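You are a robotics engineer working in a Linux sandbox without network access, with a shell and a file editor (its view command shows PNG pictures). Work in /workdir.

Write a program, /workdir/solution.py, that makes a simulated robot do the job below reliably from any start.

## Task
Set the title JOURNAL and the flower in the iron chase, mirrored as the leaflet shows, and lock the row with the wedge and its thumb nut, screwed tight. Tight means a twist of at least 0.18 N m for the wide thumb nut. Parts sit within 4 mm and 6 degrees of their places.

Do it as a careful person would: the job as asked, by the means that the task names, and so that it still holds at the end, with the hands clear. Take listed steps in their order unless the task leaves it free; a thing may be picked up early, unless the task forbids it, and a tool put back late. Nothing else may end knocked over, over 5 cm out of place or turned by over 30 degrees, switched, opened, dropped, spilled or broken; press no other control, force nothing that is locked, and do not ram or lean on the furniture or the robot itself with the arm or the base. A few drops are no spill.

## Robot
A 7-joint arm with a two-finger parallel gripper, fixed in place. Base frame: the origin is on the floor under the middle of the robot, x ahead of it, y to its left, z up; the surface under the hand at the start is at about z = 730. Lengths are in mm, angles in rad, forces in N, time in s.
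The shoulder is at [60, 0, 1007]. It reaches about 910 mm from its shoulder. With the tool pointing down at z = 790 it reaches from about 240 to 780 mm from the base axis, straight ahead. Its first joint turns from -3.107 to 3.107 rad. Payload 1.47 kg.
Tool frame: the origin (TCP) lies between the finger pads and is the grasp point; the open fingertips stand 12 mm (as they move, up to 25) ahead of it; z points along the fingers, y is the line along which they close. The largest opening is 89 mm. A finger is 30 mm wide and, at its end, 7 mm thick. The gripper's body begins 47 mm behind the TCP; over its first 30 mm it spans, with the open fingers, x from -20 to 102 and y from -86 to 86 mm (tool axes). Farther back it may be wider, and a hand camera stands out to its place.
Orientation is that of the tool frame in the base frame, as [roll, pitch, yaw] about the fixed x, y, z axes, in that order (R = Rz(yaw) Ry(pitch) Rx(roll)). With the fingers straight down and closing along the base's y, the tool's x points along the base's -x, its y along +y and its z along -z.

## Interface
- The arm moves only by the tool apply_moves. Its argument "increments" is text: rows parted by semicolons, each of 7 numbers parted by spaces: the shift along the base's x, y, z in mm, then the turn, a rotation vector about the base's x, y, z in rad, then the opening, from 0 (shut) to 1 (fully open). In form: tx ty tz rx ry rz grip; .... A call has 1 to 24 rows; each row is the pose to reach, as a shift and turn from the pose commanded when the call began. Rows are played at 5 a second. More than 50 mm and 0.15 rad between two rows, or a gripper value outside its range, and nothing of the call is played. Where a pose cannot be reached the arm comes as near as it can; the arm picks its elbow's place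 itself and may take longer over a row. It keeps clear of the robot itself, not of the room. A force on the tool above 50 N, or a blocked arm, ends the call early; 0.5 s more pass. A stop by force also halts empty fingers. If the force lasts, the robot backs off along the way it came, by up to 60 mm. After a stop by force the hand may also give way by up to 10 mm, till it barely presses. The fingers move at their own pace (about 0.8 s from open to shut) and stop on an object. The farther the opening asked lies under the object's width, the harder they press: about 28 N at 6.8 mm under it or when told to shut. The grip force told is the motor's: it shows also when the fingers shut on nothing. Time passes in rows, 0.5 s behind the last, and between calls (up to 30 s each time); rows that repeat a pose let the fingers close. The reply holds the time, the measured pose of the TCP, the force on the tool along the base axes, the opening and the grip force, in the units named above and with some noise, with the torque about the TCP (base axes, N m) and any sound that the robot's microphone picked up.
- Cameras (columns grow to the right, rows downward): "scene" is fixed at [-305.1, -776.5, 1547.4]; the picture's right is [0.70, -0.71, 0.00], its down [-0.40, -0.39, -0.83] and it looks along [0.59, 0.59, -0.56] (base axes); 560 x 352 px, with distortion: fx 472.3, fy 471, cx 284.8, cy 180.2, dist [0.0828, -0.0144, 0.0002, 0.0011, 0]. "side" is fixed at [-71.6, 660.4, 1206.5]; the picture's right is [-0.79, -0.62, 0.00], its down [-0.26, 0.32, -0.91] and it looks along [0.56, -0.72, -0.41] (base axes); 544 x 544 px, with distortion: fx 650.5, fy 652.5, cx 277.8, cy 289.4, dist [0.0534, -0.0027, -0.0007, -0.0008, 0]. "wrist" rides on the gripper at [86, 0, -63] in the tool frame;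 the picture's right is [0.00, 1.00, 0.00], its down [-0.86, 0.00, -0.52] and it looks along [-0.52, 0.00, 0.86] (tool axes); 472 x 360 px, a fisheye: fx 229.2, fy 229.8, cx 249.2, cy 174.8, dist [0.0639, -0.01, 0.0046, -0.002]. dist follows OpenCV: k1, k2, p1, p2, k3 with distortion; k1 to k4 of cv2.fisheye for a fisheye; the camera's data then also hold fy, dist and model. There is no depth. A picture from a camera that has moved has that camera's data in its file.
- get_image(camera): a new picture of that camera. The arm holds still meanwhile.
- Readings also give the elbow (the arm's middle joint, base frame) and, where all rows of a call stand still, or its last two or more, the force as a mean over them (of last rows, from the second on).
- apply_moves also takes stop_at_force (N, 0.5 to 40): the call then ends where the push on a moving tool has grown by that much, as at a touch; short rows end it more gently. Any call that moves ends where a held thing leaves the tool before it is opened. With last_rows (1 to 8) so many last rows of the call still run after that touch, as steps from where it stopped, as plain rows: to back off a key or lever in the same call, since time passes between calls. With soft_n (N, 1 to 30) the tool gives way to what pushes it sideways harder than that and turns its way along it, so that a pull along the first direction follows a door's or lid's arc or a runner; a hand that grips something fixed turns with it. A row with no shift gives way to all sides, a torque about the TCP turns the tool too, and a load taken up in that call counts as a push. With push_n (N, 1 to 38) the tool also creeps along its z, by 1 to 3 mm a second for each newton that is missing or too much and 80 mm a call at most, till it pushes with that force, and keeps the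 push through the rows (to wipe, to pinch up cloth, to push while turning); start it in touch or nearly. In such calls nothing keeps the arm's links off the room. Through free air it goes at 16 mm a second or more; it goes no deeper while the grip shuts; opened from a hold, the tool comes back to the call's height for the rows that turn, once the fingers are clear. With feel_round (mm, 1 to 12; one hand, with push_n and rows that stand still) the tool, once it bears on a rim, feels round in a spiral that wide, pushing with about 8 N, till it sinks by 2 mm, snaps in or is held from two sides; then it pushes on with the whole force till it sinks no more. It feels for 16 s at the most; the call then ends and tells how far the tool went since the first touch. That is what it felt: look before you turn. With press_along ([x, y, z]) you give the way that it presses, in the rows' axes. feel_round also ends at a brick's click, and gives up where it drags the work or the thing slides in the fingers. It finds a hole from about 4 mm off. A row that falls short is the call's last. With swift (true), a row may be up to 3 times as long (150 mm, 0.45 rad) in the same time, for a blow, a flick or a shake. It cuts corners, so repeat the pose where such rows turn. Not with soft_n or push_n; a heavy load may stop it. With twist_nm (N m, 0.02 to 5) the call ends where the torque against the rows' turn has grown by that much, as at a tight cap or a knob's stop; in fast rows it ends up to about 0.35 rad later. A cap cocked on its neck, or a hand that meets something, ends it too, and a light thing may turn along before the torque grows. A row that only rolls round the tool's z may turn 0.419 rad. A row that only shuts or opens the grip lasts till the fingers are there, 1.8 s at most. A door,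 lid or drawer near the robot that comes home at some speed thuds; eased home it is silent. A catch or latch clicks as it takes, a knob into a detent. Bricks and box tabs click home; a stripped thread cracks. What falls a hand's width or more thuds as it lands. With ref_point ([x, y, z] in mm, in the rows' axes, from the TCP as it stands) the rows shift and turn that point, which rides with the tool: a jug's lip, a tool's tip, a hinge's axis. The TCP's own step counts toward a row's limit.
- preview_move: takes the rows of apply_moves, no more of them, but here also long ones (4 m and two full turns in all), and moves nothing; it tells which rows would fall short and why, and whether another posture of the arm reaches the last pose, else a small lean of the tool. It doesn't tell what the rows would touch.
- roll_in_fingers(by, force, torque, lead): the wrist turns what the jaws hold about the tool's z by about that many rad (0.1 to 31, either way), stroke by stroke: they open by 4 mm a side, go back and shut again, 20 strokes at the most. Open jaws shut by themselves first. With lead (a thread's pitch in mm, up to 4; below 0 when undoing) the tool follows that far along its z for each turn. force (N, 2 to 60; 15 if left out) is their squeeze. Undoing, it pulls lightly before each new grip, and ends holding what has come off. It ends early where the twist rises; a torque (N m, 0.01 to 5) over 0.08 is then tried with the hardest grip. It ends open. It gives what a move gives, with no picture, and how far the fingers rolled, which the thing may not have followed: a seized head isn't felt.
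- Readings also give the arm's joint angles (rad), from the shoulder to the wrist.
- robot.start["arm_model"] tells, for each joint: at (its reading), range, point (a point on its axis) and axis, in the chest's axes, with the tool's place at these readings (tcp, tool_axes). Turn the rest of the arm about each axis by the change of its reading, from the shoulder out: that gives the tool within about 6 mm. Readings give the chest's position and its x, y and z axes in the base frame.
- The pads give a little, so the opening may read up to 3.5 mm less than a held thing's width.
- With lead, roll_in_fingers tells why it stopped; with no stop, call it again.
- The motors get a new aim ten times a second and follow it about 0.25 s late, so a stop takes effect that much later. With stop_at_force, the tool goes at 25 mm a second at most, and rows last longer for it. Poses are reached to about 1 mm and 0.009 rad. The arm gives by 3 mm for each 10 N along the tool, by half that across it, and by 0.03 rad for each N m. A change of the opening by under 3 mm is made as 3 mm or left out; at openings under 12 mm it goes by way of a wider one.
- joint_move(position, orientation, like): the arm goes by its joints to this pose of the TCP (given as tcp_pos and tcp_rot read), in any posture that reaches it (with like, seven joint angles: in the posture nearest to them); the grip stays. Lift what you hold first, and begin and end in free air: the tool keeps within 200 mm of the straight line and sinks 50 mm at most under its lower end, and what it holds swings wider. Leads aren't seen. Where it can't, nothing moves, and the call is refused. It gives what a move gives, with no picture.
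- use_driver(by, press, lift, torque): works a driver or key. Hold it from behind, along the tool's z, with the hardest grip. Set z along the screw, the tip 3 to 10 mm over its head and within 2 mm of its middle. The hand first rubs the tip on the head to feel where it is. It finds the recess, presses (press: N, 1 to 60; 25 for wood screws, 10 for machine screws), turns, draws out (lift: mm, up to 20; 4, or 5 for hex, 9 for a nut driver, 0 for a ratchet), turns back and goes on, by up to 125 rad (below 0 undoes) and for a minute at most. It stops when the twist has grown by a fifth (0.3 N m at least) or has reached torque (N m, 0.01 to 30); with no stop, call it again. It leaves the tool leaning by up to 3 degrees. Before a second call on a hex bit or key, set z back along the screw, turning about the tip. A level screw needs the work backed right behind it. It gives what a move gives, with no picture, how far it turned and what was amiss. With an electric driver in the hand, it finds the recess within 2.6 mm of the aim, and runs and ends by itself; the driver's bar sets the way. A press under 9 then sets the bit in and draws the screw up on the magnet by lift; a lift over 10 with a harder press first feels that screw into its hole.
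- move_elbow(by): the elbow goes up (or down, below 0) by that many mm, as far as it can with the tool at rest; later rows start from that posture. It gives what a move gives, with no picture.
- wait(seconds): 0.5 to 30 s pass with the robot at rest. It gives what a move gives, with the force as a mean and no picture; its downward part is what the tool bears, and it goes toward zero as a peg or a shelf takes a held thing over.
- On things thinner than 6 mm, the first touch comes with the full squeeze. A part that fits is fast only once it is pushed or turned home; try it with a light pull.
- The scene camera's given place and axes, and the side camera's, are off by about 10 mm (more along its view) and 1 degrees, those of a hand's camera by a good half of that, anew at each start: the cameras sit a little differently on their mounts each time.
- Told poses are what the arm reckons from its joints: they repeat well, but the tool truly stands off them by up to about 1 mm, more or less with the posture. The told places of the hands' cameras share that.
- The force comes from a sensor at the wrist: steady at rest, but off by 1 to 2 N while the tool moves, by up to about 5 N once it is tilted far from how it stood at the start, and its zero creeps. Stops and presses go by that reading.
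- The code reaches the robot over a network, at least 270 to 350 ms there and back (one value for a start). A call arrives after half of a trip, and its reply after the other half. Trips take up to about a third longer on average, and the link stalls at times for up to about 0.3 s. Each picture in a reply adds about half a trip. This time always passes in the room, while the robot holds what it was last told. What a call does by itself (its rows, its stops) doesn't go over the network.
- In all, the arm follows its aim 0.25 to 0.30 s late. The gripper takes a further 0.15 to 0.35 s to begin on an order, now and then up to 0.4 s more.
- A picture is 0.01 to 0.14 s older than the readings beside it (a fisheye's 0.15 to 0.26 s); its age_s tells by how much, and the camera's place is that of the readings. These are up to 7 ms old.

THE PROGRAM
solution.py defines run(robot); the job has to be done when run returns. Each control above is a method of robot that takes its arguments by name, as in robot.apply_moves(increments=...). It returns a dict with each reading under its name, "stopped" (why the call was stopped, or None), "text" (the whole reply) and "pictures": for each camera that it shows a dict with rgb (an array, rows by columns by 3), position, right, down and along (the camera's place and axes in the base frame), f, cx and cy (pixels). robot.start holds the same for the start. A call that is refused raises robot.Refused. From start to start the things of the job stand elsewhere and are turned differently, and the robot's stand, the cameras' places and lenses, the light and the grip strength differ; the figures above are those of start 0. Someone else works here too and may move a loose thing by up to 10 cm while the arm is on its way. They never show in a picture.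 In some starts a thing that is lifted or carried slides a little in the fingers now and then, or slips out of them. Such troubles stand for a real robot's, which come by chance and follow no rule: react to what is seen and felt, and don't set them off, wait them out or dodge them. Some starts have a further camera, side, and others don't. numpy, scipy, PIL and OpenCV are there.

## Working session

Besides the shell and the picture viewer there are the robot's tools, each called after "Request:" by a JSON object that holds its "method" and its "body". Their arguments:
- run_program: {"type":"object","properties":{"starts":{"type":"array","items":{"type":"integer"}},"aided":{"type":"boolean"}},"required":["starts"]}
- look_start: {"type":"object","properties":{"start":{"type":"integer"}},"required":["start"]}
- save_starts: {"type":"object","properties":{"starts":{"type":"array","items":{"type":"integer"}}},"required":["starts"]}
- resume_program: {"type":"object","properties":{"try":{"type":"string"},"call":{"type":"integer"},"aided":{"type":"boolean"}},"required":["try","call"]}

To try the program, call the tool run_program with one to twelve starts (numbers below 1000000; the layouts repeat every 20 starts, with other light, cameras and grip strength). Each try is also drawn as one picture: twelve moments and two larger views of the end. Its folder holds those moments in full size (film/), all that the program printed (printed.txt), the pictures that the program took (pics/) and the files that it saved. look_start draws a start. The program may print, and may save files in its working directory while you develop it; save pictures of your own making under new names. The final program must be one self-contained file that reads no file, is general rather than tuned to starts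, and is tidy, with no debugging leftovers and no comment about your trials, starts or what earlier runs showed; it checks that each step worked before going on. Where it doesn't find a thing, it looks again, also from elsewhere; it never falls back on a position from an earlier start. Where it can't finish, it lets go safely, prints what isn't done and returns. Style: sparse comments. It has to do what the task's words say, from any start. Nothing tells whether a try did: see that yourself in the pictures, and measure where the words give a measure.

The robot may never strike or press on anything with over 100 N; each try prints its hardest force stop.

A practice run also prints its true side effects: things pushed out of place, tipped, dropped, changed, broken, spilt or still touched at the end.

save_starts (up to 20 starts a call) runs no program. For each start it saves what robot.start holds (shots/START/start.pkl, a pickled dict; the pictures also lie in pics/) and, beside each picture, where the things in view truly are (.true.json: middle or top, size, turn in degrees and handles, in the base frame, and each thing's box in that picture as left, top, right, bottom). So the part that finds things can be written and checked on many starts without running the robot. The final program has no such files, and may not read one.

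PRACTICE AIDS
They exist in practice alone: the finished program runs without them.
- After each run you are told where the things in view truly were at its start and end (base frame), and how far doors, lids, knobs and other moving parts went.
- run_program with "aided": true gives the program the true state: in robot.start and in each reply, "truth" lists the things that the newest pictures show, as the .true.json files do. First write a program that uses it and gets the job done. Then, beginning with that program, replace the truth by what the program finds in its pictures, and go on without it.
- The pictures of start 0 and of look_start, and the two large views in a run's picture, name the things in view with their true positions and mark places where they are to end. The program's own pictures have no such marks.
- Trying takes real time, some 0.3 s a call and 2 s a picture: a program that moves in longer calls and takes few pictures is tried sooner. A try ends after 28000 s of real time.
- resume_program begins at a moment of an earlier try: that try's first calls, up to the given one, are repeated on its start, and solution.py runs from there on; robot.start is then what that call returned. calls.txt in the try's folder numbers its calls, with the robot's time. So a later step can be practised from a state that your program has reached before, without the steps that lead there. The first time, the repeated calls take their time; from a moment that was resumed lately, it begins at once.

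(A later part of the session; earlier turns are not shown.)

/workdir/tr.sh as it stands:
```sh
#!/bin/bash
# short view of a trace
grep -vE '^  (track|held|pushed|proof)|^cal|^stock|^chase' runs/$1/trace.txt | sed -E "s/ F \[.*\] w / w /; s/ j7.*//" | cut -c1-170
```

Request:
{"method": "run_program", "body": {"starts": [42,43,46,47,48,49,50,51], "aided": true}}

```text
start 42: the program ran to its end; ended at 863 s after 388 calls; force stops 0; side effects: none; picture: runs/031_start42/film.png
truly, at the start (base frame, mm): iron type chase middle [460.0, -16.0, 744.0], turned -167.0 degrees; letter j block middle [510.0, -309.0, 746.0], turned -96.0 degrees; letter o block middle [509.0, 302.0, 746.0], turned -80.0 degrees; letter u block middle [390.0, -173.0, 746.0], turned -97.0 degrees; letter r block middle [480.0, 414.0, 746.0], turned -78.0 degrees; letter n block middle [529.0, -195.0, 746.0], turned -95.0 degrees; letter a block middle [459.0, -184.0, 746.0], turned -96.0 degrees; letter l block middle [412.0, 397.0, 746.0], turned -80.0 degrees; flower ornament block middle [441.0, 284.0, 746.0], turned -74.0 degrees; dark wooden wedge middle [354.0, 340.0, 740.0], turned -76.0 degrees; wide thumb nut middle [375.0, -270.0, 739.0], turned -99.0 degrees; letter k block middle [441.0, -298.0, 746.0], turned -96.0 degrees; red type tray middle [450.0, -241.0, 734.0], turned -99.0 degrees; letter t block middle [519.0, -252.0, 746.0], turned -95.0 degrees; folded blue t-shirt middle [415.0, -535.0, 761.0], turned -89.0 degrees; folded blue t-shirt middle [425.0, -530.0, 740.0], turned -91.0 degrees
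truly, at the end (base frame, mm): iron type chase middle [460.0, -16.0, 744.0], turned -167.0 degrees; letter j block middle [348.0, -43.0, 752.0], turned -167.0 degrees; letter o block middle [368.0, -38.0, 752.0], turned -167.0 degrees; letter u block middle [391.0, -33.0, 752.0], turned -167.0 degrees; letter r block middle [412.0, -27.0, 752.0], turned -167.0 degrees; letter n block middle [435.0, -22.0, 752.0], turned -166.0 degrees; letter a block middle [461.0, -16.0, 752.0], turned -166.0 degrees; letter l block middle [483.0, -11.0, 752.0], turned -166.0 degrees; flower ornament block middle [528.0, -190.0, 746.0], turned 89.0 degrees; dark wooden wedge middle [354.0, 340.0, 740.0], turned -76.0 degrees; wide thumb nut middle [375.0, -270.0, 739.0], turned -99.0 degrees; letter t block middle [519.0, -252.0, 746.0], turned -95.0 degrees; letter k block middle [441.0, -298.0, 746.0], turned -96.0 degrees; red type tray middle [450.0, -241.0, 734.0], turned -99.0 degrees; typesetting leaflet middle [730.0, 16.0, 863.0], turned -94.0 degrees
L: the L slipped from the fingers
flower: the flower slipped from the fingers
flower: the fingers missed the flower
flower: the fingers missed the flower
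flower: the fingers missed the flower
flower: the fingers missed the flower
flower: the fingers missed the flower
flower: the fingers missed the flower
Not done: flower, wedge, nut, last look

start 43: the program ran to its end; ended at 942 s after 418 calls; force stops 0; side effects: none; picture: runs/031_start43/film.png
truly, at the start (base frame, mm): iron type chase middle [488.0, 27.0, 744.0], turned 80.0 degrees; letter j block middle [524.0, -326.0, 746.0], turned -99.0 degrees; letter o block middle [493.0, 284.0, 746.0], turned -112.0 degrees; letter u block middle [410.0, -185.0, 746.0], turned -100.0 degrees; letter r block middle [528.0, 394.0, 746.0], turned -110.0 degrees; letter n block middle [548.0, -213.0, 746.0], turned -98.0 degrees; letter a block middle [479.0, -199.0, 746.0], turned -99.0 degrees; letter l block middle [462.0, 416.0, 746.0], turned -112.0 degrees; flower ornament block middle [426.0, 306.0, 746.0], turned -106.0 degrees; dark wooden wedge middle [383.0, 399.0, 740.0], turned -108.0 degrees; wide thumb nut middle [391.0, -281.0, 739.0], turned -102.0 degrees; letter e block middle [511.0, 339.0, 746.0], turned -110.0 degrees; green type tray middle [444.0, 361.0, 734.0], turned -108.0 degrees; typesetting leaflet middle [727.0, 106.0, 863.0], turned -85.0 degrees
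truly, at the end (base frame, mm): iron type chase middle [488.0, 27.0, 744.0], turned 80.0 degrees; letter j block middle [508.0, 141.0, 752.0], turned 80.0 degrees; letter o block middle [505.0, 121.0, 752.0], turned 80.0 degrees; letter u block middle [500.0, 98.0, 752.0], turned 80.0 degrees; letter r block middle [497.0, 76.0, 752.0], turned 80.0 degrees; letter n block middle [492.0, 53.0, 752.0], turned 80.0 degrees; letter a block middle [488.0, 28.0, 752.0], turned 80.0 degrees; letter l block middle [484.0, 5.0, 752.0], turned 80.0 degrees; flower ornament block middle [508.0, 296.0, 746.0], turned -104.0 degrees; dark wooden wedge middle [383.0, 399.0, 740.0], turned -108.0 degrees; wide thumb nut middle [391.0, -281.0, 739.0], turned -102.0 degrees; letter e block middle [510.0, 340.0, 746.0], turned -110.0 degrees; green type tray middle [444.0, 361.0, 734.0], turned -108.0 degrees; typesetting leaflet middle [727.0, 106.0, 863.0], turned -85.0 degrees
J: the J slipped from the fingers
R: the R slipped from the fingers
flower: the fingers missed the flower
flower: the fingers missed the flower
flower: the fingers missed the flower
flower: the fingers missed the flower
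flower: the fingers missed the flower
flower: the fingers missed the flower
flower: the fingers missed the flower
Not done: flower, wedge, nut, last look

start 46: the program ran to its end; ended at 999 s after 345 calls; force stops 0; side effects: none; picture: runs/031_start46/film.png
truly, at the start (base frame, mm): iron type chase middle [423.0, -12.0, 744.0], turned 89.0 degrees; letter j block middle [467.0, -398.0, 746.0], turned -88.0 degrees; letter o block middle [413.0, 243.0, 746.0], turned -102.0 degrees; letter u block middle [329.0, -280.0, 746.0], turned -89.0 degrees; letter r block middle [428.0, 358.0, 746.0], turned -100.0 degrees; letter n block middle [469.0, -282.0, 746.0], turned -87.0 degrees; letter a block middle [399.0, -281.0, 746.0], turned -88.0 degrees; letter l block middle [359.0, 368.0, 746.0], turned -102.0 degrees; flower ornament block middle [343.0, 253.0, 746.0], turned -96.0 degrees; dark wooden wedge middle [284.0, 336.0, 740.0], turned -98.0 degrees; wide thumb nut middle [327.0, -378.0, 739.0], turned -91.0 degrees; typesetting leaflet middle [650.0, -68.0, 863.0], turned -87.0 degrees
truly, at the end (base frame, mm): iron type chase middle [423.0, -13.0, 744.0], turned 89.0 degrees; letter j block middle [424.0, 103.0, 752.0], turned 89.0 degrees; letter o block middle [424.0, 82.0, 752.0], turned 89.0 degrees; letter u block middle [423.0, 59.0, 752.0], turned 89.0 degrees; letter r block middle [423.0, 37.0, 752.0], turned 89.0 degrees; letter n block middle [423.0, 13.0, 752.0], turned 89.0 degrees; letter a block middle [422.0, -12.0, 752.0], turned 89.0 degrees; letter l block middle [422.0, -35.0, 752.0], turned 89.0 degrees; flower ornament block middle [422.0, -59.0, 752.0], turned 89.0 degrees; dark wooden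 wedge middle [421.0, -105.0, 746.0], turned 89.0 degrees; wide thumb nut middle [421.0, -118.0, 757.0], turned 132.0 degrees; typesetting leaflet middle [650.0, -68.0, 863.0], turned -87.0 degrees
The row is set and locked.

start 47: the program ran to its end; ended at 935 s after 342 calls; force stops 0; side effects: none; picture: runs/031_start47/film.png
truly, at the start (base frame, mm): iron type chase middle [589.0, -68.0, 744.0], turned -51.0 degrees; letter j block middle [668.0, -422.0, 746.0], turned -88.0 degrees; letter o block middle [645.0, 182.0, 746.0], turned -88.0 degrees; letter u block middle [530.0, -303.0, 746.0], turned -89.0 degrees; letter r block middle [632.0, 298.0, 746.0], turned -86.0 degrees; letter n block middle [670.0, -306.0, 746.0], turned -87.0 degrees; letter a block middle [600.0, -304.0, 746.0], turned -88.0 degrees; letter l block middle [563.0, 290.0, 746.0], turned -88.0 degrees; flower ornament block middle [575.0, 175.0, 746.0], turned -82.0 degrees; dark wooden wedge middle [498.0, 242.0, 740.0], turned -84.0 degrees; wide thumb nut middle [528.0, -401.0, 739.0], turned -91.0 degrees
truly, at the end (base frame, mm): iron type chase middle [588.0, -68.0, 744.0], turned -51.0 degrees; letter j block middle [661.0, -158.0, 752.0], turned -51.0 degrees; letter o block middle [648.0, -142.0, 752.0], turned -51.0 degrees; letter u block middle [633.0, -124.0, 752.0], turned -51.0 degrees; letter r block middle [620.0, -106.0, 752.0], turned -51.0 degrees; letter n block middle [605.0, -88.0, 752.0], turned -51.0 degrees; letter a block middle [589.0, -68.0, 752.0], turned -51.0 degrees; letter l block middle [574.0, -50.0, 752.0], turned -51.0 degrees; flower ornament block middle [560.0, -32.0, 752.0], turned -51.0 degrees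; dark wooden wedge middle [530.0, 5.0, 746.0], turned -51.0 degrees; wide thumb nut middle [522.0, 14.0, 757.0], turned 132.0 degrees
The row is set and locked.

start 48: the program ran to its end; ended at 955 s after 344 calls; force stops 0; side effects: none; picture: runs/031_start48/film.png
truly, at the start (base frame, mm): iron type chase middle [473.0, 10.0, 744.0], turned -175.0 degrees; letter j block middle [543.0, -326.0, 746.0], turned -77.0 degrees; letter o block middle [548.0, 222.0, 746.0], turned -83.0 degrees; letter u block middle [384.0, -237.0, 746.0], turned -78.0 degrees; letter r block middle [526.0, 336.0, 746.0], turned -81.0 degrees; letter n block middle [522.0, -211.0, 746.0], turned -76.0 degrees; letter a block middle [453.0, -224.0, 746.0], turned -77.0 degrees; letter l block middle [458.0, 323.0, 746.0], turned -83.0 degrees; flower ornament block middle [479.0, 209.0, 746.0], turned -77.0 degrees; dark wooden wedge middle [397.0, 269.0, 740.0], turned -79.0 degrees; wide thumb nut middle [402.0, -334.0, 739.0], turned -80.0 degrees; letter t block middle [533.0, -269.0, 746.0], turned -76.0 degrees; red type tray middle [464.0, -281.0, 734.0], turned -80.0 degrees; letter k block middle [474.0, -338.0, 746.0], turned -77.0 degrees; typesetting leaflet middle [739.0, -33.0, 863.0], turned -89.0 degrees
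truly, at the end (base frame, mm): iron type chase middle [473.0, 9.0, 744.0], turned -176.0 degrees; letter j block middle [357.0, 0.0, 752.0], turned -176.0 degrees; letter o block middle [378.0, 2.0, 752.0], turned -176.0 degrees; letter u block middle [401.0, 3.0, 752.0], turned -176.0 degrees; letter r block middle [423.0, 5.0, 752.0], turned -176.0 degrees; letter n block middle [447.0, 7.0, 752.0], turned -176.0 degrees; letter a block middle [472.0, 9.0, 752.0], turned -176.0 degrees; letter l block middle [495.0, 11.0, 752.0], turned -176.0 degrees; flower ornament block middle [519.0, 12.0, 752.0], turned -176.0 degrees; dark wooden wedge middle [566.0, 16.0, 746.0], turned -176.0 degrees; wide thumb nut middle [578.0, 17.0, 757.0], turned 164.0 degrees; typesetting leaflet middle [739.0, -33.0, 863.0], turned -89.0 degrees; green type tray middle [469.0, 266.0, 734.0], turned -79.0 degrees; letter e block middle [537.0, 279.0, 746.0], turned -81.0 degrees
nut: the arm fell short
The row is set and locked.

start 49: the program ran to its end; ended at 1038 s after 350 calls; force stops 0; side effects: none; picture: runs/031_start49/film.png
truly, at the start (base frame, mm): iron type chase middle [541.0, 17.0, 744.0], turned 9.0 degrees; letter j block middle [624.0, -276.0, 746.0], turned -87.0 degrees; letter o block middle [594.0, 296.0, 746.0], turned -101.0 degrees; letter u block middle [483.0, -160.0, 746.0], turned -88.0 degrees; letter r block middle [608.0, 411.0, 746.0], turned -99.0 degrees; letter n block middle [623.0, -160.0, 746.0], turned -86.0 degrees; letter a block middle [553.0, -160.0, 746.0], turned -87.0 degrees; letter l block middle [538.0, 419.0, 746.0], turned -101.0 degrees; flower ornament block middle [525.0, 304.0, 746.0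], turned -95.0 degrees; dark wooden wedge middle [464.0, 386.0, 740.0], turned -97.0 degrees; wide thumb nut middle [484.0, -258.0, 739.0], turned -90.0 degrees; red type tray middle [553.0, -218.0, 734.0], turned -90.0 degrees; letter t block middle [623.0, -218.0, 746.0], turned -86.0 degrees; letter k block middle [554.0, -276.0, 746.0], turned -87.0 degrees; typesetting leaflet middle [809.0, 82.0, 863.0], turned -93.0 degrees
truly, at the end (base frame, mm): iron type chase middle [541.0, 16.0, 744.0], turned 10.0 degrees; letter j block middle [655.0, 35.0, 752.0], turned 10.0 degrees; letter o block middle [635.0, 32.0, 752.0], turned 10.0 degrees; letter u block middle [612.0, 28.0, 752.0], turned 10.0 degrees; letter r block middle [590.0, 24.0, 752.0], turned 10.0 degrees; letter n block middle [567.0, 20.0, 752.0], turned 10.0 degrees; letter a block middle [541.0, 16.0, 752.0], turned 10.0 degrees; letter l block middle [519.0, 12.0, 752.0], turned 10.0 degrees; flower ornament block middle [495.0, 8.0, 752.0], turned 10.0 degrees; dark wooden wedge middle [449.0, 0.0, 746.0], turned 9.0 degrees; wide thumb nut middle [437.0, -2.0, 757.0], turned 138.0 degrees; red type tray middle [553.0, -218.0, 734.0], turned -90.0 degrees
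The row is set and locked.

start 50: the program ran to its end; ended at 888 s after 325 calls; force stops 0; side effects: none; picture: runs/031_start50/film.png
truly, at the start (base frame, mm): iron type chase middle [442.0, 16.0, 744.0], turned -29.0 degrees; letter j block middle [538.0, -364.0, 746.0], turned -82.0 degrees; letter o block middle [504.0, 224.0, 746.0], turned -99.0 degrees; letter u block middle [387.0, -261.0, 746.0], turned -83.0 degrees; letter r block middle [514.0, 339.0, 746.0], turned -97.0 degrees; letter n block middle [527.0, -248.0, 746.0], turned -81.0 degrees; letter a block middle [457.0, -255.0, 746.0], turned -82.0 degrees; letter l block middle [445.0, 345.0, 746.0], turned -99.0 degrees; flower ornament block middle [434.0, 230.0, 746.0], turned -93.0 degrees; dark wooden wedge middle [371.0, 310.0, 740.0], turned -95.0 degrees; wide thumb nut middle [397.0, -359.0, 739.0], turned -85.0 degrees; letter t block middle [532.0, -306.0, 746.0], turned -81.0 degrees; red type tray middle [463.0, -312.0, 734.0], turned -85.0 degrees; letter k block middle [468.0, -370.0, 746.0], turned -82.0 degrees; typesetting leaflet middle [724.0, 45.0, 863.0], turned -90.0 degrees
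truly, at the end (base frame, mm): iron type chase middle [441.0, 16.0, 744.0], turned -29.0 degrees; letter j block middle [542.0, -40.0, 752.0], turned -29.0 degrees; letter o block middle [524.0, -30.0, 752.0], turned -29.0 degrees; letter u block middle [504.0, -19.0, 752.0], turned -29.0 degrees; letter r block middle [484.0, -8.0, 752.0], turned -29.0 degrees; letter n block middle [464.0, 3.0, 752.0], turned -29.0 degrees; letter a block middle [441.0, 16.0, 752.0], turned -29.0 degrees; letter l block middle [421.0, 27.0, 752.0], turned -29.0 degrees; flower ornament block middle [401.0, 38.0, 752.0], turned -29.0 degrees; dark wooden wedge middle [360.0, 61.0, 746.0], turned -29.0 degrees; wide thumb nut middle [349.0, 67.0, 757.0], turned 144.0 degrees; typesetting leaflet middle [724.0, 45.0, 863.0], turned -90.0 degrees; letter e block middle [509.0, 281.0, 746.0], turned -97.0 degrees; green type tray middle [440.0, 287.0, 734.0], turned -95.0 degrees
The row is set and locked.

start 51: the program ran to its end; ended at 984 s after 348 calls; force stops 0; side effects: none; picture: runs/031_start51/film.png
truly, at the start (base frame, mm): iron type chase middle [463.0, -137.0, 744.0], turned 56.0 degrees; letter j block middle [501.0, -472.0, 746.0], turned -91.0 degrees; letter o block middle [481.0, 85.0, 746.0], turned -101.0 degrees; letter u block middle [368.0, -347.0, 746.0], turned -92.0 degrees; letter r block middle [495.0, 200.0, 746.0], turned -99.0 degrees; letter n block middle [508.0, -356.0, 746.0], turned -90.0 degrees; letter a block middle [438.0, -351.0, 746.0], turned -91.0 degrees; letter l block middle [425.0, 209.0, 746.0], turned -101.0 degrees; flower ornament block middle [412.0, 93.0, 746.0], turned -95.0 degrees;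 dark wooden wedge middle [351.0, 176.0, 740.0], turned -97.0 degrees; wide thumb nut middle [362.0, -445.0, 739.0], turned -94.0 degrees; letter e block middle [488.0, 143.0, 746.0], turned -99.0 degrees; green type tray middle [418.0, 151.0, 734.0], turned -97.0 degrees; typesetting leaflet middle [704.0, -65.0, 863.0], turned -84.0 degrees
truly, at the end (base frame, mm): iron type chase middle [462.0, -138.0, 744.0], turned 56.0 degrees; letter j block middle [526.0, -42.0, 752.0], turned 56.0 degrees; letter o block middle [515.0, -59.0, 752.0], turned 56.0 degrees; letter u block middle [502.0, -78.0, 752.0], turned 56.0 degrees; letter r block middle [489.0, -96.0, 752.0], turned 56.0 degrees; letter n block middle [476.0, -116.0, 752.0], turned 56.0 degrees; letter a block middle [462.0, -138.0, 752.0], turned 56.0 degrees; letter l block middle [449.0, -156.0, 752.0], turned 56.0 degrees; flower ornament block middle [436.0, -176.0, 752.0], turned 56.0 degrees; dark wooden wedge middle [410.0, -215.0, 746.0], turned 56.0 degrees; wide thumb nut middle [403.0, -225.0, 757.0], turned 114.0 degrees; typesetting leaflet middle [704.0, -65.0, 863.0], turned -84.0 degrees; letter t block middle [504.0, -414.0, 746.0], turned -90.0 degrees; red type tray middle [435.0, -409.0, 734.0], turned -94.0 degrees; letter e block middle [488.0, 143.0, 746.0], turned -99.0 degrees
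The row is set and locked.
```

```bash
cd /workdir; for r in 42 43; do echo "#### $r"; ./tr.sh 031_start$r | cut -c1-150 | sed -n '/STEP flower/,$p' | head -24; done; grep -h "gripped" runs/031*/trace.txt | sed -E 's/.*gripped ([A-Za-z]+) .* w ([0-9.]+) .*/\1 \2/' | sort | uniq -c | awk '{printf "%s:%s(%s) ", $2,$3,$1}'; echo; grep -B3 -A6 "fell short" runs/031_start48/trace.txt | cut -c1-220
```

```text
#### 42
== STEP flower n 205
  seen flower [440.49 283.53   4.06] [ 0.03  0.02 -0.06] [-0.04  0.03 -0.06] -0.002
  grip flower axis 1 suits True [0.  0.  3.5] heading -1.28 tilt 0.00 cost 0.00
212 gripped flower t 444.1 p [440.9, 283.5, 773.9] [3.14, -0.001, -1.286] w 30.0 19.7
214 NOTE t 449.5 p [509.6, -5.5, 811.3] [3.133, 0.003, -2.909] w 0.0 16.2
214 LOST flower t 449.5 p [509.6, -5.5, 811.3] [3.133, 0.003, -2.909] w 0.0 16.2
{'name': 'flower ornament block', 'centre': [471.0, 102.0, 744.0], 'size': [28.0, 30.0, 23.0], 'yaw': -3.0, 'tilt': 90, 'foot_top_z': [730.0, 759.0]}
flower: the flower slipped from the fingers
215 SETBACK t 449.5 p [509.6, -5.5, 811.3] [3.133, 0.003, -2.909] w 0.0 16.2
  fallen flower 0.40 [460.15 -17.33 769.34] glyph 0.51 up -0.73 [[470.0, 103.0, 744.0], 90] n 228
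  fallen flower 0.41 [460.02 -20.74 770.45] glyph 0.52 up -0.93 [[470.0, 103.0, 744.0], 90] n 264
  fallen flower 0.37 [646.06  -1.65 740.83] glyph 0.51 up -0.65 [[470.0, 103.0, 744.0], 90] n 274
  fallen flower 0.56 [469.71 103.19 743.51] glyph 0.93 up 0.00 [[470.0, 103.0, 744.0], 90] n 284
  fallen flower 0.61 [469.77 103.22 743.38] glyph 0.92 up 0.01 [[470.0, 103.0, 744.0], 90] n 294
  grip flower axis 0 suits False [ 0.  0. -3.] heading -2.32 tilt -0.35 cost 3.46
299 gripped flower t 659.8 p [464.7, 97.2, 763.8] [3.133, 0.353, -2.316] w 30.0 20.0
  aside flower up 1 tilt 1.21 [ 527.36 -178.92  764.19] heading -1.57 score 50
  seen flower [ 526.52 -191.06    3.14] [ 0.16 -0.2   0.86] [-0.2  -0.66  0.86] 0.001
  grip flower axis 1 suits False [0.  0.  3.5] heading 3.13 tilt 0.00 cost 2.03
314 gripped flower t 695.5 p [527.2, -191.3, 773.5] [-3.14, 0.002, 3.137] w 27.9 19.6
flower: the fingers missed the flower
315 SETBACK t 697.3 p [527.2, -191.3, 773.5] [-3.14, 0.002, 3.137] w 42.0 0.1
  seen flower [ 526.72 -191.56    3.35] [ 0.46 -0.11  0.65] [-0.49 -0.51  0.65] -0.013
  grip flower axis 1 suits False [0.  0.  3.5] heading 3.14 tilt 0.00 cost 2.03
#### 43
== STEP flower n 318
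  seen flower [509.23 295.36   4.23] [-0.11  0.05 -0.23] [ 0.08  0.16 -0.23] -0.012
  grip flower axis 1 suits True [0.  0.  3.5] heading -0.22 tilt 0.00 cost 0.03
328 gripped flower t 749.4 p [508.3, 296.4, 775.3] [-3.141, -0.004, -0.222] w 28.1 27.4
flower: the fingers missed the flower
329 SETBACK t 751.2 p [508.3, 296.4, 775.3] [-3.141, -0.004, -0.222] w 41.9 0.0
  seen flower [509.38 295.65   3.88] [-0.   -0.03  0.12] [ 0.02 -0.09  0.12] -0.000
  grip flower axis 1 suits True [0.  0.  3.5] heading -0.22 tilt 0.00 cost 0.03
339 gripped flower t 770.3 p [508.8, 296.4, 774.6] [3.142, -0.003, -0.222] w 28.1 27.8
flower: the fingers missed the flower
340 SETBACK t 772.2 p [508.8, 296.4, 774.7] [3.142, -0.003, -0.222] w 41.9 0.0
  seen flower [509.03 295.75   4.12] [-0.09  0.03 -0.12] [ 0.08  0.09 -0.12] -0.034
  grip flower axis 1 suits True [0.  0.  3.5] heading -0.24 tilt 0.00 cost 0.03
354 gripped flower t 802.5 p [507.9, 296.5, 774.5] [3.14, 0.0, -0.236] w 28.1 28.0
flower: the fingers missed the flower
355 SETBACK t 804.6 p [507.9, 296.5, 774.5] [3.14, 0.0, -0.236] w 41.9 0.1
  seen flower [508.58 295.95   4.26] [ 0.12  0.06 -0.26] [-0.15  0.2  -0.26] -0.004
  grip flower axis 1 suits True [0.  0.  3.5] heading -0.24 tilt 0.00 cost 0.03
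369 gripped flower t 835.5 p [507.7, 296.2, 774.4] [-3.141, 0.002, -0.241] w 28.1 28.2
flower: the fingers missed the flower
370 SETBACK t 837.6 p [507.7, 296.2, 774.3] [-3.141, 0.002, -0.241] w 41.9 0.1
  seen flower [508.65 295.57   4.71] [ 0.2   0.16 -0.71] [-0.28  0.53 -0.71] -0.005
  grip flower axis 1 suits True [0.  0.  3.5] heading -0.24 tilt 0.00 cost 0.03
384 gripped flower t 867.7 p [507.8, 295.8, 774.1] [-3.14, 0.0, -0.239] w 28.1 27.6
A:29.9(3) A:30.0(3) A:30.1(2) J:17.3(1) J:29.9(3) J:30.0(3) J:30.1(4) L:29.9(3) L:30.0(4) L:30.1(2) N:29.9(3) N:30.0(3) N:30.1(2) O:29.9(3) O:30.0(3) O:30.1(2) R:29.9(3) R:30.0(3) R:30.1(5) U:29.9(3) U:30.0(3) U:30.1(2) flower:27.9(6) flower:28.1(7) flower:29.9(3) flower:30.0(4) flower:30.1(1) nut:25.7(1) nut:25.9(2) nut:26.0(3) wedge:29.9(3) wedge:30.0(2) wedge:30.1(1) 
  lower 0 left 0.5 [ 0.5 -0.5 -2.6]
261 turned t 577.7 p [577.2, 17.6, 784.8] [-3.138, -0.002, 1.12] F [-3.4, -2.3, 0.7] T [0.0, -0.1, 0.03] w 25.7 21.0 j7 -1.497  
262 caught t 579.7 p [577.2, 17.6, 784.8] [-3.138, 0.0, 1.119] F [-3.7, -2.6, -0.3] T [-0.01, -0.09, 0.03] w 25.7 21.1 j7 -1.496 stopped in row 5: the force on the tool changed by as much as was asked; the commanded pose
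nut: the arm fell short
266 SETBACK t 588.6 p [592.0, 21.9, 842.7] [-3.115, 0.002, 3.102] F [-1.2, 0.1, 0.0] T [-0.03, -0.18, 0.01] w 70.0 0.2 j7 -3.056  ['out of reach, approached as far as the arm can: row 1 (row 1: joint 3, 7 at its end (1 i
  track [ 0.1  -0.3   0.76] 0.0003 1.00
325 tight after 24 t 899.5 p [578.1, 18.0, 778.8] [3.14, -0.003, 2.07] F [-0.6, 0.5, 0.0] T [-0.08, -0.08, 0.01] w 39.6 0.2 j7 -1.84 the twist at the wrist rose to the torque asked for ['mean force: [-0.63, 0.31, -0.07]'
327 tighter t 918.6 p [578.4, 17.8, 779.1] [3.14, 0.0, 2.437] F [-0.6, 0.3, 0.2] T [-0.04, -0.08, 0.01] w 39.3 0.0 j7 -2.166 the twist at the wrist rose to the torque asked for ['mean force: [-0.56, 0.29, 0.09]', 'finger
  track [-0.18  0.69  0.05] -0.0059 1.00
  nut top 0.8 True
```

```bash
cd /workdir && grep -h -A2 "NOTE" runs/031*/trace.txt | cut -c1-420 | sed -E 's/ F \[[^]]*\] T \[[^]]*\]//' | grep -v "LOST\|^--"; for r in 42 43; do ./tr.sh 031_start$r | cut -c1-130 | grep -A12 "LOST [LJR]" | grep -v "^{"; done
```

```text
179 NOTE t 382.8 p [483.7, 26.3, 811.9] [3.14, 0.002, -2.772] w 0.0 15.4 j7 2.902 stopped in row 16: the held thing left the tool; the commanded pose is now the measured one 
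{'name': 'letter l block', 'centre': [476.0, 65.0, 742.0], 'size': [19.0, 30.0, 23.0], 'yaw': -150.0, 'tilt': 0, 'foot_top_z': [730.0, 753.0]}
214 NOTE t 449.5 p [509.6, -5.5, 811.3] [3.133, 0.003, -2.909] w 0.0 16.2 j7 2.948 stopped in row 15: the held thing left the tool; the commanded pose is now the measured one 
{'name': 'flower ornament block', 'centre': [471.0, 102.0, 744.0], 'size': [28.0, 30.0, 23.0], 'yaw': -3.0, 'tilt': 90, 'foot_top_z': [730.0, 759.0]}
48 NOTE t 124.8 p [507.0, 111.9, 812.4] [-3.141, -0.003, -1.614] w 0.0 22.8 j7 1.754 stopped in row 24: the held thing left the tool; the commanded pose is now the measured one 
{'name': 'letter j block', 'centre': [505.0, 115.0, 758.0], 'size': [17.0, 30.0, 23.0], 'yaw': 77.0, 'tilt': 33, 'foot_top_z': [740.0, 775.0]}
165 NOTE t 373.1 p [516.7, 298.9, 813.3] [3.141, 0.0, 0.347] w 0.0 23.2 j7 0.305 stopped in row 8: the held thing left the tool; the commanded pose is now the measured one 
{'name': 'letter r block', 'centre': [519.0, 249.0, 748.0], 'size': [22.0, 30.0, 23.0], 'yaw': 175.0, 'tilt': 136, 'foot_top_z': [733.0, 764.0]}
179 LOST L t 382.8 p [483.7, 26.3, 811.9] [3.14, 0.002, -2.772] w 0.0 15.4
L: the L slipped from the fingers
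180 SETBACK t 382.8 p [483.7, 26.3, 811.9] [3.14, 0.002, -2.772] w 0.0 15.4
  seen L [475.94  64.35   0.48] [ 0.17 -1.55  3.52] [-0.14 -2.63  3.52] -0.017
  grip L axis 1 suits True [0.  0.  3.5] heading -2.63 tilt 0.00 cost 0.02
190 gripped L t 400.5 p [477.5, 65.0, 769.4] [-3.138, 0.002, -2.63] w 30.0 19.6
  lower 0 left 0.1 [0.3 0.  0.3]
  row L [-0.28  0.13  0.  ] 0.001
== STEP flower n 205
  seen flower [440.49 283.53   4.06] [ 0.03  0.02 -0.06] [-0.04  0.03 -0.06] -0.002
  grip flower axis 1 suits True [0.  0.  3.5] heading -1.28 tilt 0.00 cost 0.00
212 gripped flower t 444.1 p [440.9, 283.5, 773.9] [3.14, -0.001, -1.286] w 30.0 19.7
48 LOST J t 124.8 p [507.0, 111.9, 812.4] [-3.141, -0.003, -1.614] w 0.0 22.8
J: the J slipped from the fingers
49 SETBACK t 124.8 p [507.0, 111.9, 812.4] [-3.141, -0.003, -1.614] w 0.0 22.8
  fallen J 0.77 [505.86 114.36 757.85] glyph 0.90 up 0.85 [[505.0, 115.0, 758.0], 33] n 72
  grip J axis 0 suits False [ 0.  0. -3.] heading -0.23 tilt 0.00 cost 2.85
77 gripped J t 176.9 p [505.1, 115.1, 780.3] [3.142, -0.005, -0.229] w 17.3 28.0
  aside J up 1 tilt -0.55 [ 400.96 -225.45  769.36] heading 1.57 score 41
  seen J [ 401.55 -231.22    4.54] [-0.18 -0.1  -0.54] [ 0.23 -0.39 -0.54] -0.016
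  grip J axis 1 suits True [0.  0.  3.5] heading 0.01 tilt 0.00 cost 0.03
92 gripped J t 210.7 p [400.7, -230.6, 774.8] [-3.14, 0.0, 0.007] w 30.1 28.2
  lower 0 left 1.5 [ 0.4 -0.5  0.3]
  row J [-0.11 -0.13  0.  ] 0.015
--
165 LOST R t 373.1 p [516.7, 298.9, 813.3] [3.141, 0.0, 0.347] w 0.0 23.2
R: the R slipped from the fingers
166 SETBACK t 373.1 p [516.7, 298.9, 813.3] [3.141, 0.0, 0.347] w 0.0 23.2
  fallen R 0.61 [520.28 248.16 749.51] glyph 0.51 up -0.72 [[519.0, 249.0, 748.0], 136] n 178
  fallen R 0.73 [520.28 248.68 749.95] glyph 0.51 up -0.71 [[519.0, 249.0, 748.0], 136] n 188
  grip R axis 1 suits False [ 0.  0. -3.] heading -3.22 tilt 0.00 cost 5.35
195 gripped R t 442.4 p [519.0, 249.8, 775.2] [-3.14, 0.002, 3.065] w 30.1 27.8
  aside R up 0 tilt 0.79 [426.56 287.22 763.5 ] heading 1.57 score 67
  fallen R 0.84 [427.84 304.76 745.78] glyph 0.83 up -0.02 [[427.0, 307.0, 745.0], 90] n 212
  grip R axis 1 suits False [ 0.  0. -3.] heading 1.57 tilt -0.35 cost 3.30
218 gripped R t 503.4 p [427.3, 313.8, 767.0] [3.138, 0.351, 1.571] w 30.1 27.6
  aside R up 1 tilt 1.24 [426.56 287.99 764.27] heading 1.57 score 69
```

```bash
cd /workdir && grep "fell short" -A1 runs/031_start48/trace.txt | tail -1 | cut -c200-900; sed -n '/^25[4-9] /,/^27[2] /p' runs/031_start48/all.txt | sed -E 's/ F \[[^]]*\] T \[[^]]*\]//' | cut -c1-200
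```

```text
 3, 7 at its end (1 is at the shoulder); short by 2.0 mm and 0.052 rad)']
254 apply_moves {} 557.8 [402.2, -334.3, 811.3] [3.141, 0.0, -1.574] w 25.7 21.3 [-2.805, -0.635, 1.963, 2.149, 0.784, 0.89, 0.255] 
255 apply_moves {} 563.6 [479.5, -77.9, 811.7] [3.142, 0.002, 1.477] w 25.7 20.5 [-2.515, -0.178, 2.339, 2.393, 0.211, 0.635, -1.817] 
256 apply_moves {} 567.0 [578.4, 18.0, 810.3] [3.142, 0.002, 2.618] w 25.7 20.3 [-2.608, -0.429, 2.615, 2.028, 0.309, 0.757, -2.798] 
258 apply_moves {} 568.8 [578.9, 18.8, 811.7] [3.142, 0.002, 2.618] w 25.7 20.9 [-2.606, -0.429, 2.613, 2.025, 0.307, 0.761, -2.796] 
259 apply_moves {'stop_at_force': 3.5} 571.8 [579.0, 18.5, 790.8] [3.142, 0.002, 2.618] w 25.7 20.7 [-2.616, -0.475, 2.628, 2.032, 0.347, 0.717, -2.822] 
260 apply_moves {'stop_at_force': 3.5} 574.2 [578.9, 18.4, 785.2] [3.142, 0.004, 2.618] w 25.7 20.6 [-2.618, -0.487, 2.634, 2.033, 0.358, 0.705, -2.829] stopped in row 8: the force on the tool changed
261 apply_moves {'twist_nm': 0.15} 577.7 [577.2, 17.6, 784.8] [-3.138, -0.002, 1.12] w 25.7 21.0 [-2.365, -0.592, 2.347, 2.016, 0.602, 0.785, -1.497] 
262 apply_moves {'stop_at_force': 3} 579.7 [577.2, 17.6, 784.8] [-3.138, 0.0, 1.119] w 25.7 21.1 [-2.361, -0.593, 2.346, 2.014, 0.602, 0.787, -1.496] stopped in row 5: the force on the tool changed by
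263 apply_moves {} 581.5 [578.2, 18.6, 785.1] [3.141, -0.007, 1.121] w 36.0 0.0 [-2.363, -0.59, 2.349, 2.016, 0.609, 0.78, -1.501] 
264 apply_moves {} 583.0 [578.2, 18.5, 812.6] [3.141, -0.007, 1.121] w 36.0 0.1 [-2.321, -0.539, 2.292, 2.011, 0.559, 0.833, -1.47] 
265 apply_moves {} 587.5 [592.1, 22.3, 842.7] [-3.128, 0.002, 3.094] w 70.0 0.0 [-3.021, -0.358, 3.061, 1.955, 0.019, 0.829, -3.061] 
266 apply_moves {} 588.6 [592.0, 21.9, 842.7] [-3.115, 0.002, 3.102] w 70.0 0.2 [-3.011, -0.358, 3.054, 1.955, 0.005, 0.833, -3.056] 
267 apply_moves {} 589.7 [592.0, 22.4, 842.8] [-3.115, 0.0, 3.102] w 70.0 0.1 [-3.011, -0.358, 3.056, 1.953, 0.005, 0.833, -3.054] 
268 apply_moves {} 590.8 [592.0, 22.4, 842.8] [-3.115, 0.002, 3.102] w 70.0 0.1 [-3.011, -0.358, 3.056, 1.953, 0.005, 0.833, -3.054] 
269 apply_moves {} 593.9 [430.1, 22.4, 1079.1] [-3.115, 0.002, 3.102] w 88.7 0.0 [-2.239, 0.48, 2.503, 2.07, -0.305, 1.48, -2.751] 
270 joint_move {'position': [400.0, 22.275, 1079.3756879492626], 'orientation': [3.141592653589793, 0.0, 1.6225493864604], 'like': [np.float64(0.05563004274526109), 0, 0, 1.9, 0, 1.2, np.float64(-1.56
271 apply_moves {} 601.6 [592.9, 18.9, 843.9] [3.14, -0.005, -3.058] w 70.0 0.1 [-0.326, 0.387, 0.393, 1.941, -0.19, 0.855, -3.058] 
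273 apply_moves {} 604.5 [578.2, 18.4, 811.4] [-3.14, -0.004, 2.619] w 38.1 0.0 [-0.237, 0.391, 0.286, 2.03, -0.159, 0.747, -2.473] 
275 apply_moves {'stop_at_force': 3.5} 610.5 [578.6, 18.5, 778.6] [-3.14, -0.004, 2.619] w 38.1 0.1 [-0.225, 0.459, 0.271, 2.039, -0.19, 0.672, -2.452] 
276 apply_moves {} 611.8 [578.7, 18.6, 778.8] [-3.14, -0.004, 2.619] w 38.1 0.0 [-0.225, 0.459, 0.271, 2.039, -0.19, 0.672, -2.452] 
277 roll_in_fingers {'by': 1.5, 'force': 60, 'torque': 0.2, 'lead': 1.0} 619.4 [578.2, 18.7, 778.7] [-3.14, 0.001, 1.119] w 38.8 0.0 [-0.037, 0.442, 0.075, 2.044, -0.056, 0.66, -1.044] 
278 apply_moves {} 622.9 [578.1, 18.7, 778.7] [3.138, -0.005, 2.621] w 38.8 0.1 [-0.318, 0.471, 0.367, 2.039, -0.253, 0.677, -2.41] 
279 roll_in_fingers {'by': 1.5, 'force': 60, 'torque': 0.2, 'lead': 1.0} 630.5 [578.1, 18.9, 778.6] [3.141, -0.004, 1.122] w 38.8 0.0 [-0.099, 0.443, 0.14, 2.047, -0.093, 0.654, -1.023] 
280 apply_moves {} 634.1 [578.0, 18.8, 779.2] [-3.141, 0.003, 2.623] w 38.8 0.0 [-0.368, 0.478, 0.421, 2.042, -0.305, 0.679, -2.375] 
281 roll_in_fingers {'by': 1.5, 'force': 60, 'torque': 0.2, 'lead': 1.0} 642.0 [578.2, 19.1, 779.0] [3.14, 0.0, 1.12] w 38.8 0.0 [-0.106, 0.443, 0.148, 2.047, -0.105, 0.658, -1.011] 
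282 apply_moves {} 645.5 [577.6, 18.0, 778.5] [3.14, 0.002, 2.625] w 38.8 0.0 [-0.382, 0.482, 0.431, 2.042, -0.312, 0.679, -2.374] 
283 roll_in_fingers {'by': 1.5, 'force': 60, 'torque': 0.2, 'lead': 1.0} 653.3 [577.7, 18.9, 778.2] [3.14, 0.0, 1.128] w 38.4 0.2 [-0.115, 0.445, 0.157, 2.047, -0.113, 0.654, -1.011] 
284 apply_moves {} 656.8 [578.6, 18.4, 778.9] [-3.14, 0.002, 2.613] w 38.4 0.1 [-0.384, 0.485, 0.436, 2.035, -0.319, 0.688, -2.354] 
285 roll_in_fingers {'by': 1.5, 'force': 60, 'torque': 0.2, 'lead': 1.0} 664.7 [577.5, 18.1, 778.8] [-3.14, -0.002, 1.113] w 38.4 0.1 [-0.127, 0.445, 0.166, 2.046, -0.112, 0.66, -1.002] 
286 apply_moves {} 668.2 [578.3, 18.9, 778.1] [3.141, -0.001, 2.621] w 38.4 0.0 [-0.394, 0.489, 0.447, 2.035, -0.325, 0.686, -2.36] 
287 roll_in_fingers {'by': 1.5, 'force': 60, 'torque': 0.2, 'lead': 1.0} 676.3 [577.8, 18.6, 778.9] [-3.142, 0.0, 1.122] w 38.4 0.0 [-0.133, 0.445, 0.173, 2.047, -0.12, 0.658, -1.002] 
288 apply_moves {} 679.8 [578.2, 19.0, 778.6] [3.138, -0.002, 2.622] w 38.4 0.0 [-0.405, 0.489, 0.457, 2.039, -0.326, 0.684, -2.361] 
289 roll_in_fingers {'by': 1.5, 'force': 60, 'torque': 0.2, 'lead': 1.0} 687.5 [577.7, 18.8, 778.5] [3.138, -0.003, 1.123] w 38.4 0.1 [-0.14, 0.445, 0.18, 2.051, -0.124, 0.651, -1.0] 
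290 apply_moves {} 691.1 [578.3, 19.1, 778.3] [3.138, 0.007, 2.62] w 38.4 0.1 [-0.407, 0.487, 0.459, 2.044, -0.339, 0.675, -2.347] 
291 roll_in_fingers {'by': 1.5, 'force': 60, 'torque': 0.2, 'lead': 1.0} 698.7 [577.9, 18.6, 778.0] [3.138, 0.0, 1.121] w 38.8 0.1 [-0.141, 0.447, 0.183, 2.049, -0.133, 0.654, -0.991] 
292 apply_moves {} 702.2 [578.5, 19.4, 778.8] [3.14, -0.005, 2.618] w 38.8 0.0 [-0.414, 0.494, 0.468, 2.032, -0.335, 0.695, -2.351] 
293 roll_in_fingers {'by': 1.5, 'force': 60, 'torque': 0.2, 'lead': 1.0} 709.8 [577.7, 18.6, 778.4] [-3.14, -0.005, 1.119] w 38.8 0.1 [-0.152, 0.447, 0.194, 2.046, -0.127, 0.66, -0.995] 
294 apply_moves {} 713.3 [578.8, 19.0, 778.5] [3.142, 0.003, 2.623] w 38.8 0.1 [-0.414, 0.492, 0.469, 2.035, -0.347, 0.688, -2.344] 
295 roll_in_fingers {'by': 1.5, 'force': 60, 'torque': 0.2, 'lead': 1.0} 720.9 [577.5, 18.2, 779.6] [3.142, 0.002, 1.124] w 38.8 0.0 [-0.154, 0.445, 0.195, 2.047, -0.138, 0.661, -0.991] 
296 apply_moves {} 724.4 [578.3, 19.2, 778.1] [-3.142, 0.002, 2.621] w 38.8 0.1 [-0.419, 0.494, 0.475, 2.035, -0.349, 0.688, -2.342] 
297 roll_in_fingers {'by': 1.5, 'force': 60, 'torque': 0.2, 'lead': 1.0} 732.3 [578.0, 18.5, 777.8] [-3.14, -0.002, 1.124] w 38.4 0.0 [-0.159, 0.45, 0.199, 2.046, -0.138, 0.66, -0.991] 
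298 apply_moves {} 735.8 [578.2, 18.9, 778.9] [3.14, -0.004, 2.62] w 38.4 0.1 [-0.428, 0.494, 0.482, 2.033, -0.344, 0.695, -2.346] 
299 roll_in_fingers {'by': 1.5, 'force': 60, 'torque': 0.2, 'lead': 1.0} 743.8 [578.0, 18.9, 778.7] [3.142, -0.002, 1.121] w 38.4 0.1 [-0.161, 0.449, 0.202, 2.046, -0.141, 0.661, -0.986] 
300 apply_moves {} 747.4 [578.4, 18.8, 778.4] [3.14, 0.002, 2.616] w 38.4 0.0 [-0.428, 0.494, 0.482, 2.037, -0.353, 0.686, -2.337] 
301 roll_in_fingers {'by': 1.5, 'force': 60, 'torque': 0.2, 'lead': 1.0} 755.3 [577.9, 18.7, 778.7] [3.138, 0.002, 1.121] w 38.4 0.0 [-0.161, 0.447, 0.202, 2.047, -0.148, 0.658, -0.979] 
302 apply_moves {} 758.9 [577.9, 18.9, 778.7] [3.141, -0.002, 2.618] w 38.4 0.0 [-0.429, 0.496, 0.485, 2.033, -0.353, 0.695, -2.337] 
303 roll_in_fingers {'by': 1.5, 'force': 60, 'torque': 0.2, 'lead': 1.0} 767.1 [577.9, 18.9, 778.4] [-3.14, -0.005, 1.115] w 38.8 0.0 [-0.168, 0.45, 0.209, 2.046, -0.14, 0.66, -0.983] 
304 apply_moves {} 770.6 [578.2, 18.5, 779.4] [3.141, 0.005, 2.625] w 38.8 0.2 [-0.433, 0.492, 0.487, 2.039, -0.36, 0.688, -2.34] 
305 roll_in_fingers {'by': 1.5, 'force': 60, 'torque': 0.2, 'lead': 1.0} 778.6 [577.9, 18.3, 779.2] [3.141, 0.002, 1.121] w 38.8 0.0 [-0.168, 0.449, 0.209, 2.044, -0.15, 0.665, -0.979] 
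306 apply_moves {} 782.1 [578.5, 19.1, 777.8] [-3.141, -0.001, 2.628] w 38.8 0.0 [-0.435, 0.501, 0.49, 2.032, -0.36, 0.695, -2.342] 
307 roll_in_fingers {'by': 1.5, 'force': 60, 'torque': 0.2, 'lead': 1.0} 790.0 [577.9, 18.3, 778.8] [3.138, -0.002, 1.126] w 39.3 0.1 [-0.173, 0.447, 0.215, 2.049, -0.15, 0.656, -0.986] 
308 apply_moves {} 793.5 [577.8, 18.2, 778.6] [3.14, 0.001, 2.618] w 39.3 0.2 [-0.438, 0.496, 0.492, 2.039, -0.36, 0.689, -2.334] 
309 roll_in_fingers {'by': 1.5, 'force': 60, 'torque': 0.2, 'lead': 1.0} 801.8 [578.0, 18.5, 778.6] [3.14, -0.001, 1.12] w 39.3 0.2 [-0.173, 0.449, 0.215, 2.047, -0.15, 0.658, -0.979] 
310 apply_moves {} 805.3 [578.2, 18.8, 778.4] [3.14, 0.004, 2.621] w 38.8 0.0 [-0.438, 0.496, 0.494, 2.039, -0.363, 0.686, -2.334] 
311 roll_in_fingers {'by': 1.5, 'force': 60, 'torque': 0.2, 'lead': 1.0} 813.2 [578.0, 18.4, 778.4] [3.14, 0.0, 1.119] w 38.8 0.1 [-0.173, 0.45, 0.215, 2.046, -0.154, 0.66, -0.976] 
312 apply_moves {} 816.8 [577.9, 18.4, 778.5] [3.142, 0.002, 2.62] w 38.8 0.1 [-0.44, 0.496, 0.494, 2.037, -0.363, 0.691, -2.334] 
313 roll_in_fingers {'by': 1.5, 'force': 60, 'torque': 0.2, 'lead': 1.0} 824.4 [578.1, 18.4, 778.5] [-3.14, -0.002, 1.124] w 38.4 0.1 [-0.178, 0.45, 0.22, 2.044, -0.152, 0.661, -0.984] 
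314 apply_moves {} 827.9 [578.3, 19.3, 779.0] [3.14, 0.004, 2.621] w 38.4 0.1 [-0.44, 0.496, 0.497, 2.037, -0.365, 0.691, -2.332] 
315 roll_in_fingers {'by': 1.5, 'force': 60, 'torque': 0.2, 'lead': 1.0} 835.8 [578.1, 18.8, 779.0] [3.142, 0.0, 1.121] w 38.4 0.0 [-0.176, 0.45, 0.22, 2.044, -0.154, 0.663, -0.976] 
316 apply_moves {} 839.4 [578.1, 18.2, 778.5] [3.14, 0.002, 2.62] w 38.4 0.0 [-0.443, 0.497, 0.497, 2.037, -0.365, 0.689, -2.334] 
317 roll_in_fingers {'by': 1.5, 'force': 60, 'torque': 0.2, 'lead': 1.0} 847.1 [578.0, 18.4, 779.2] [3.14, -0.002, 1.121] w 38.8 0.0 [-0.18, 0.449, 0.222, 2.047, -0.155, 0.66, -0.977] 
318 apply_moves {} 850.5 [577.9, 18.5, 778.5] [3.141, 0.0, 2.621] w 38.8 0.0 [-0.443, 0.499, 0.499, 2.035, -0.368, 0.695, -2.33] 
319 roll_in_fingers {'by': 1.5, 'force': 60, 'torque': 0.2, 'lead': 1.0} 858.2 [578.1, 18.3, 778.4] [-3.14, -0.002, 1.119] w 38.8 0.0 [-0.182, 0.452, 0.223, 2.044, -0.154, 0.663, -0.977] 
320 apply_moves {} 861.7 [578.1, 18.7, 778.7] [3.142, 0.003, 2.621] w 38.8 0.1 [-0.445, 0.497, 0.501, 2.037, -0.368, 0.691, -2.33] 
321 roll_in_fingers {'by': 1.5, 'force': 60, 'torque': 0.2, 'lead': 1.0} 870.0 [578.0, 18.1, 778.7] [3.142, 0.0, 1.122] w 39.3 0.0 [-0.182, 0.45, 0.223, 2.044, -0.157, 0.663, -0.976] 
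322 apply_moves {} 873.5 [577.9, 19.0, 778.5] [-3.14, 0.0, 2.62] w 39.3 0.1 [-0.445, 0.499, 0.503, 2.035, -0.37, 0.695, -2.327] 
323 roll_in_fingers {'by': 1.5, 'force': 60, 'torque': 0.2, 'lead': 1.0} 881.5 [578.2, 18.5, 778.3] [-3.141, -0.002, 1.12] w 39.3 0.1 [-0.183, 0.452, 0.225, 2.046, -0.155, 0.66, -0.976] 
324 apply_moves {} 885.0 [578.0, 18.2, 778.8] [3.14, -0.002, 2.625] w 39.3 0.0 [-0.45, 0.499, 0.504, 2.033, -0.368, 0.696, -2.335] 
325 roll_in_fingers {'by': 1.5, 'force': 60, 'torque': 0.2, 'lead': 1.0} 899.5 [578.1, 18.0, 778.8] [3.14, -0.003, 2.07] w 39.6 0.2 [-0.356, 0.476, 0.403, 2.039, -0.284, 0.681, -1.84] the twist at the
326 apply_moves {} 901.6 [577.5, 19.0, 779.0] [3.14, 0.0, 2.621] w 39.6 0.1 [-0.45, 0.497, 0.506, 2.037, -0.368, 0.695, -2.33] 
327 roll_in_fingers {'by': 1.5, 'force': 60, 'torque': 0.28, 'lead': 1.0} 918.6 [578.4, 17.8, 779.1] [3.14, 0.0, 2.437] w 39.3 0.0 [-0.419, 0.49, 0.471, 2.035, -0.342, 0.689, -2.166] the twist at the 
328 apply_moves {} 920.3 [577.8, 18.0, 809.3] [3.14, 0.0, 2.437] w 39.3 0.1 [-0.443, 0.426, 0.504, 2.032, -0.295, 0.752, -2.196] 
329 apply_moves {} 923.0 [592.7, 19.5, 844.1] [3.138, 0.004, -3.061] w 70.0 0.1 [-0.571, 0.44, 0.663, 1.943, -0.346, 0.871, -2.95] 
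331 apply_moves {} 925.9 [577.7, 18.0, 811.3] [-3.14, 0.0, 2.615] w 0.0 17.1 [-0.469, 0.429, 0.534, 2.028, -0.311, 0.764, -2.363] 
333 apply_moves {'stop_at_force': 3.5} 929.2 [578.6, 18.1, 793.1] [-3.14, 0.0, 2.616] w 0.0 17.4 [-0.454, 0.469, 0.513, 2.028, -0.342, 0.728, -2.344] 
334 apply_moves {'stop_at_force': 3.5} 932.3 [579.0, 18.1, 786.6] [-3.14, 0.0, 2.616] w 0.0 16.4 [-0.449, 0.483, 0.506, 2.028, -0.353, 0.714, -2.337] stopped in row 11: the force on the tool changed b
335 apply_moves {} 938.0 [461.5, 11.2, 827.4] [3.14, -0.005, -0.098] w 69.5 0.1 [-0.356, 0.01, 0.384, 2.482, -0.01, 0.646, 0.133] 
336 apply_moves {} 943.7 [412.7, 4.3, 844.1] [3.14, 0.002, -3.061] w 69.5 0.0 [-0.536, -0.216, 0.559, 2.63, 0.18, 0.703, 2.936] 
338 apply_moves {} 946.9 [478.2, 9.9, 844.0] [3.14, -0.002, -3.062] w 69.5 0.0 [-1.625, -0.688, 1.576, 2.34, 0.855, 1.002, 2.459] 
340 apply_moves {} 949.0 [550.3, 14.9, 843.7] [3.14, -0.002, -3.062] w 69.5 0.1 [-1.927, -0.752, 1.801, 2.066, 0.866, 1.066, 2.498] 
342 apply_moves {} 950.7 [550.0, 15.0, 843.7] [3.14, 0.0, -3.062] w 69.5 0.0 [-1.925, -0.752, 1.799, 2.068, 0.866, 1.065, 2.498] 
343 apply_moves {} 951.9 [550.0, 15.0, 843.7] [3.14, 0.0, -3.062] w 69.5 0.0 [-1.925, -0.752, 1.799, 2.068, 0.866, 1.065, 2.498] 
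344 apply_moves {} 954.8 [430.0, 15.2, 1080.0] [3.14, 0.002, -3.061] w 88.7 0.1 [-1.271, -0.75, 0.888, 2.044, 0.56, 1.621, 2.555] 
```

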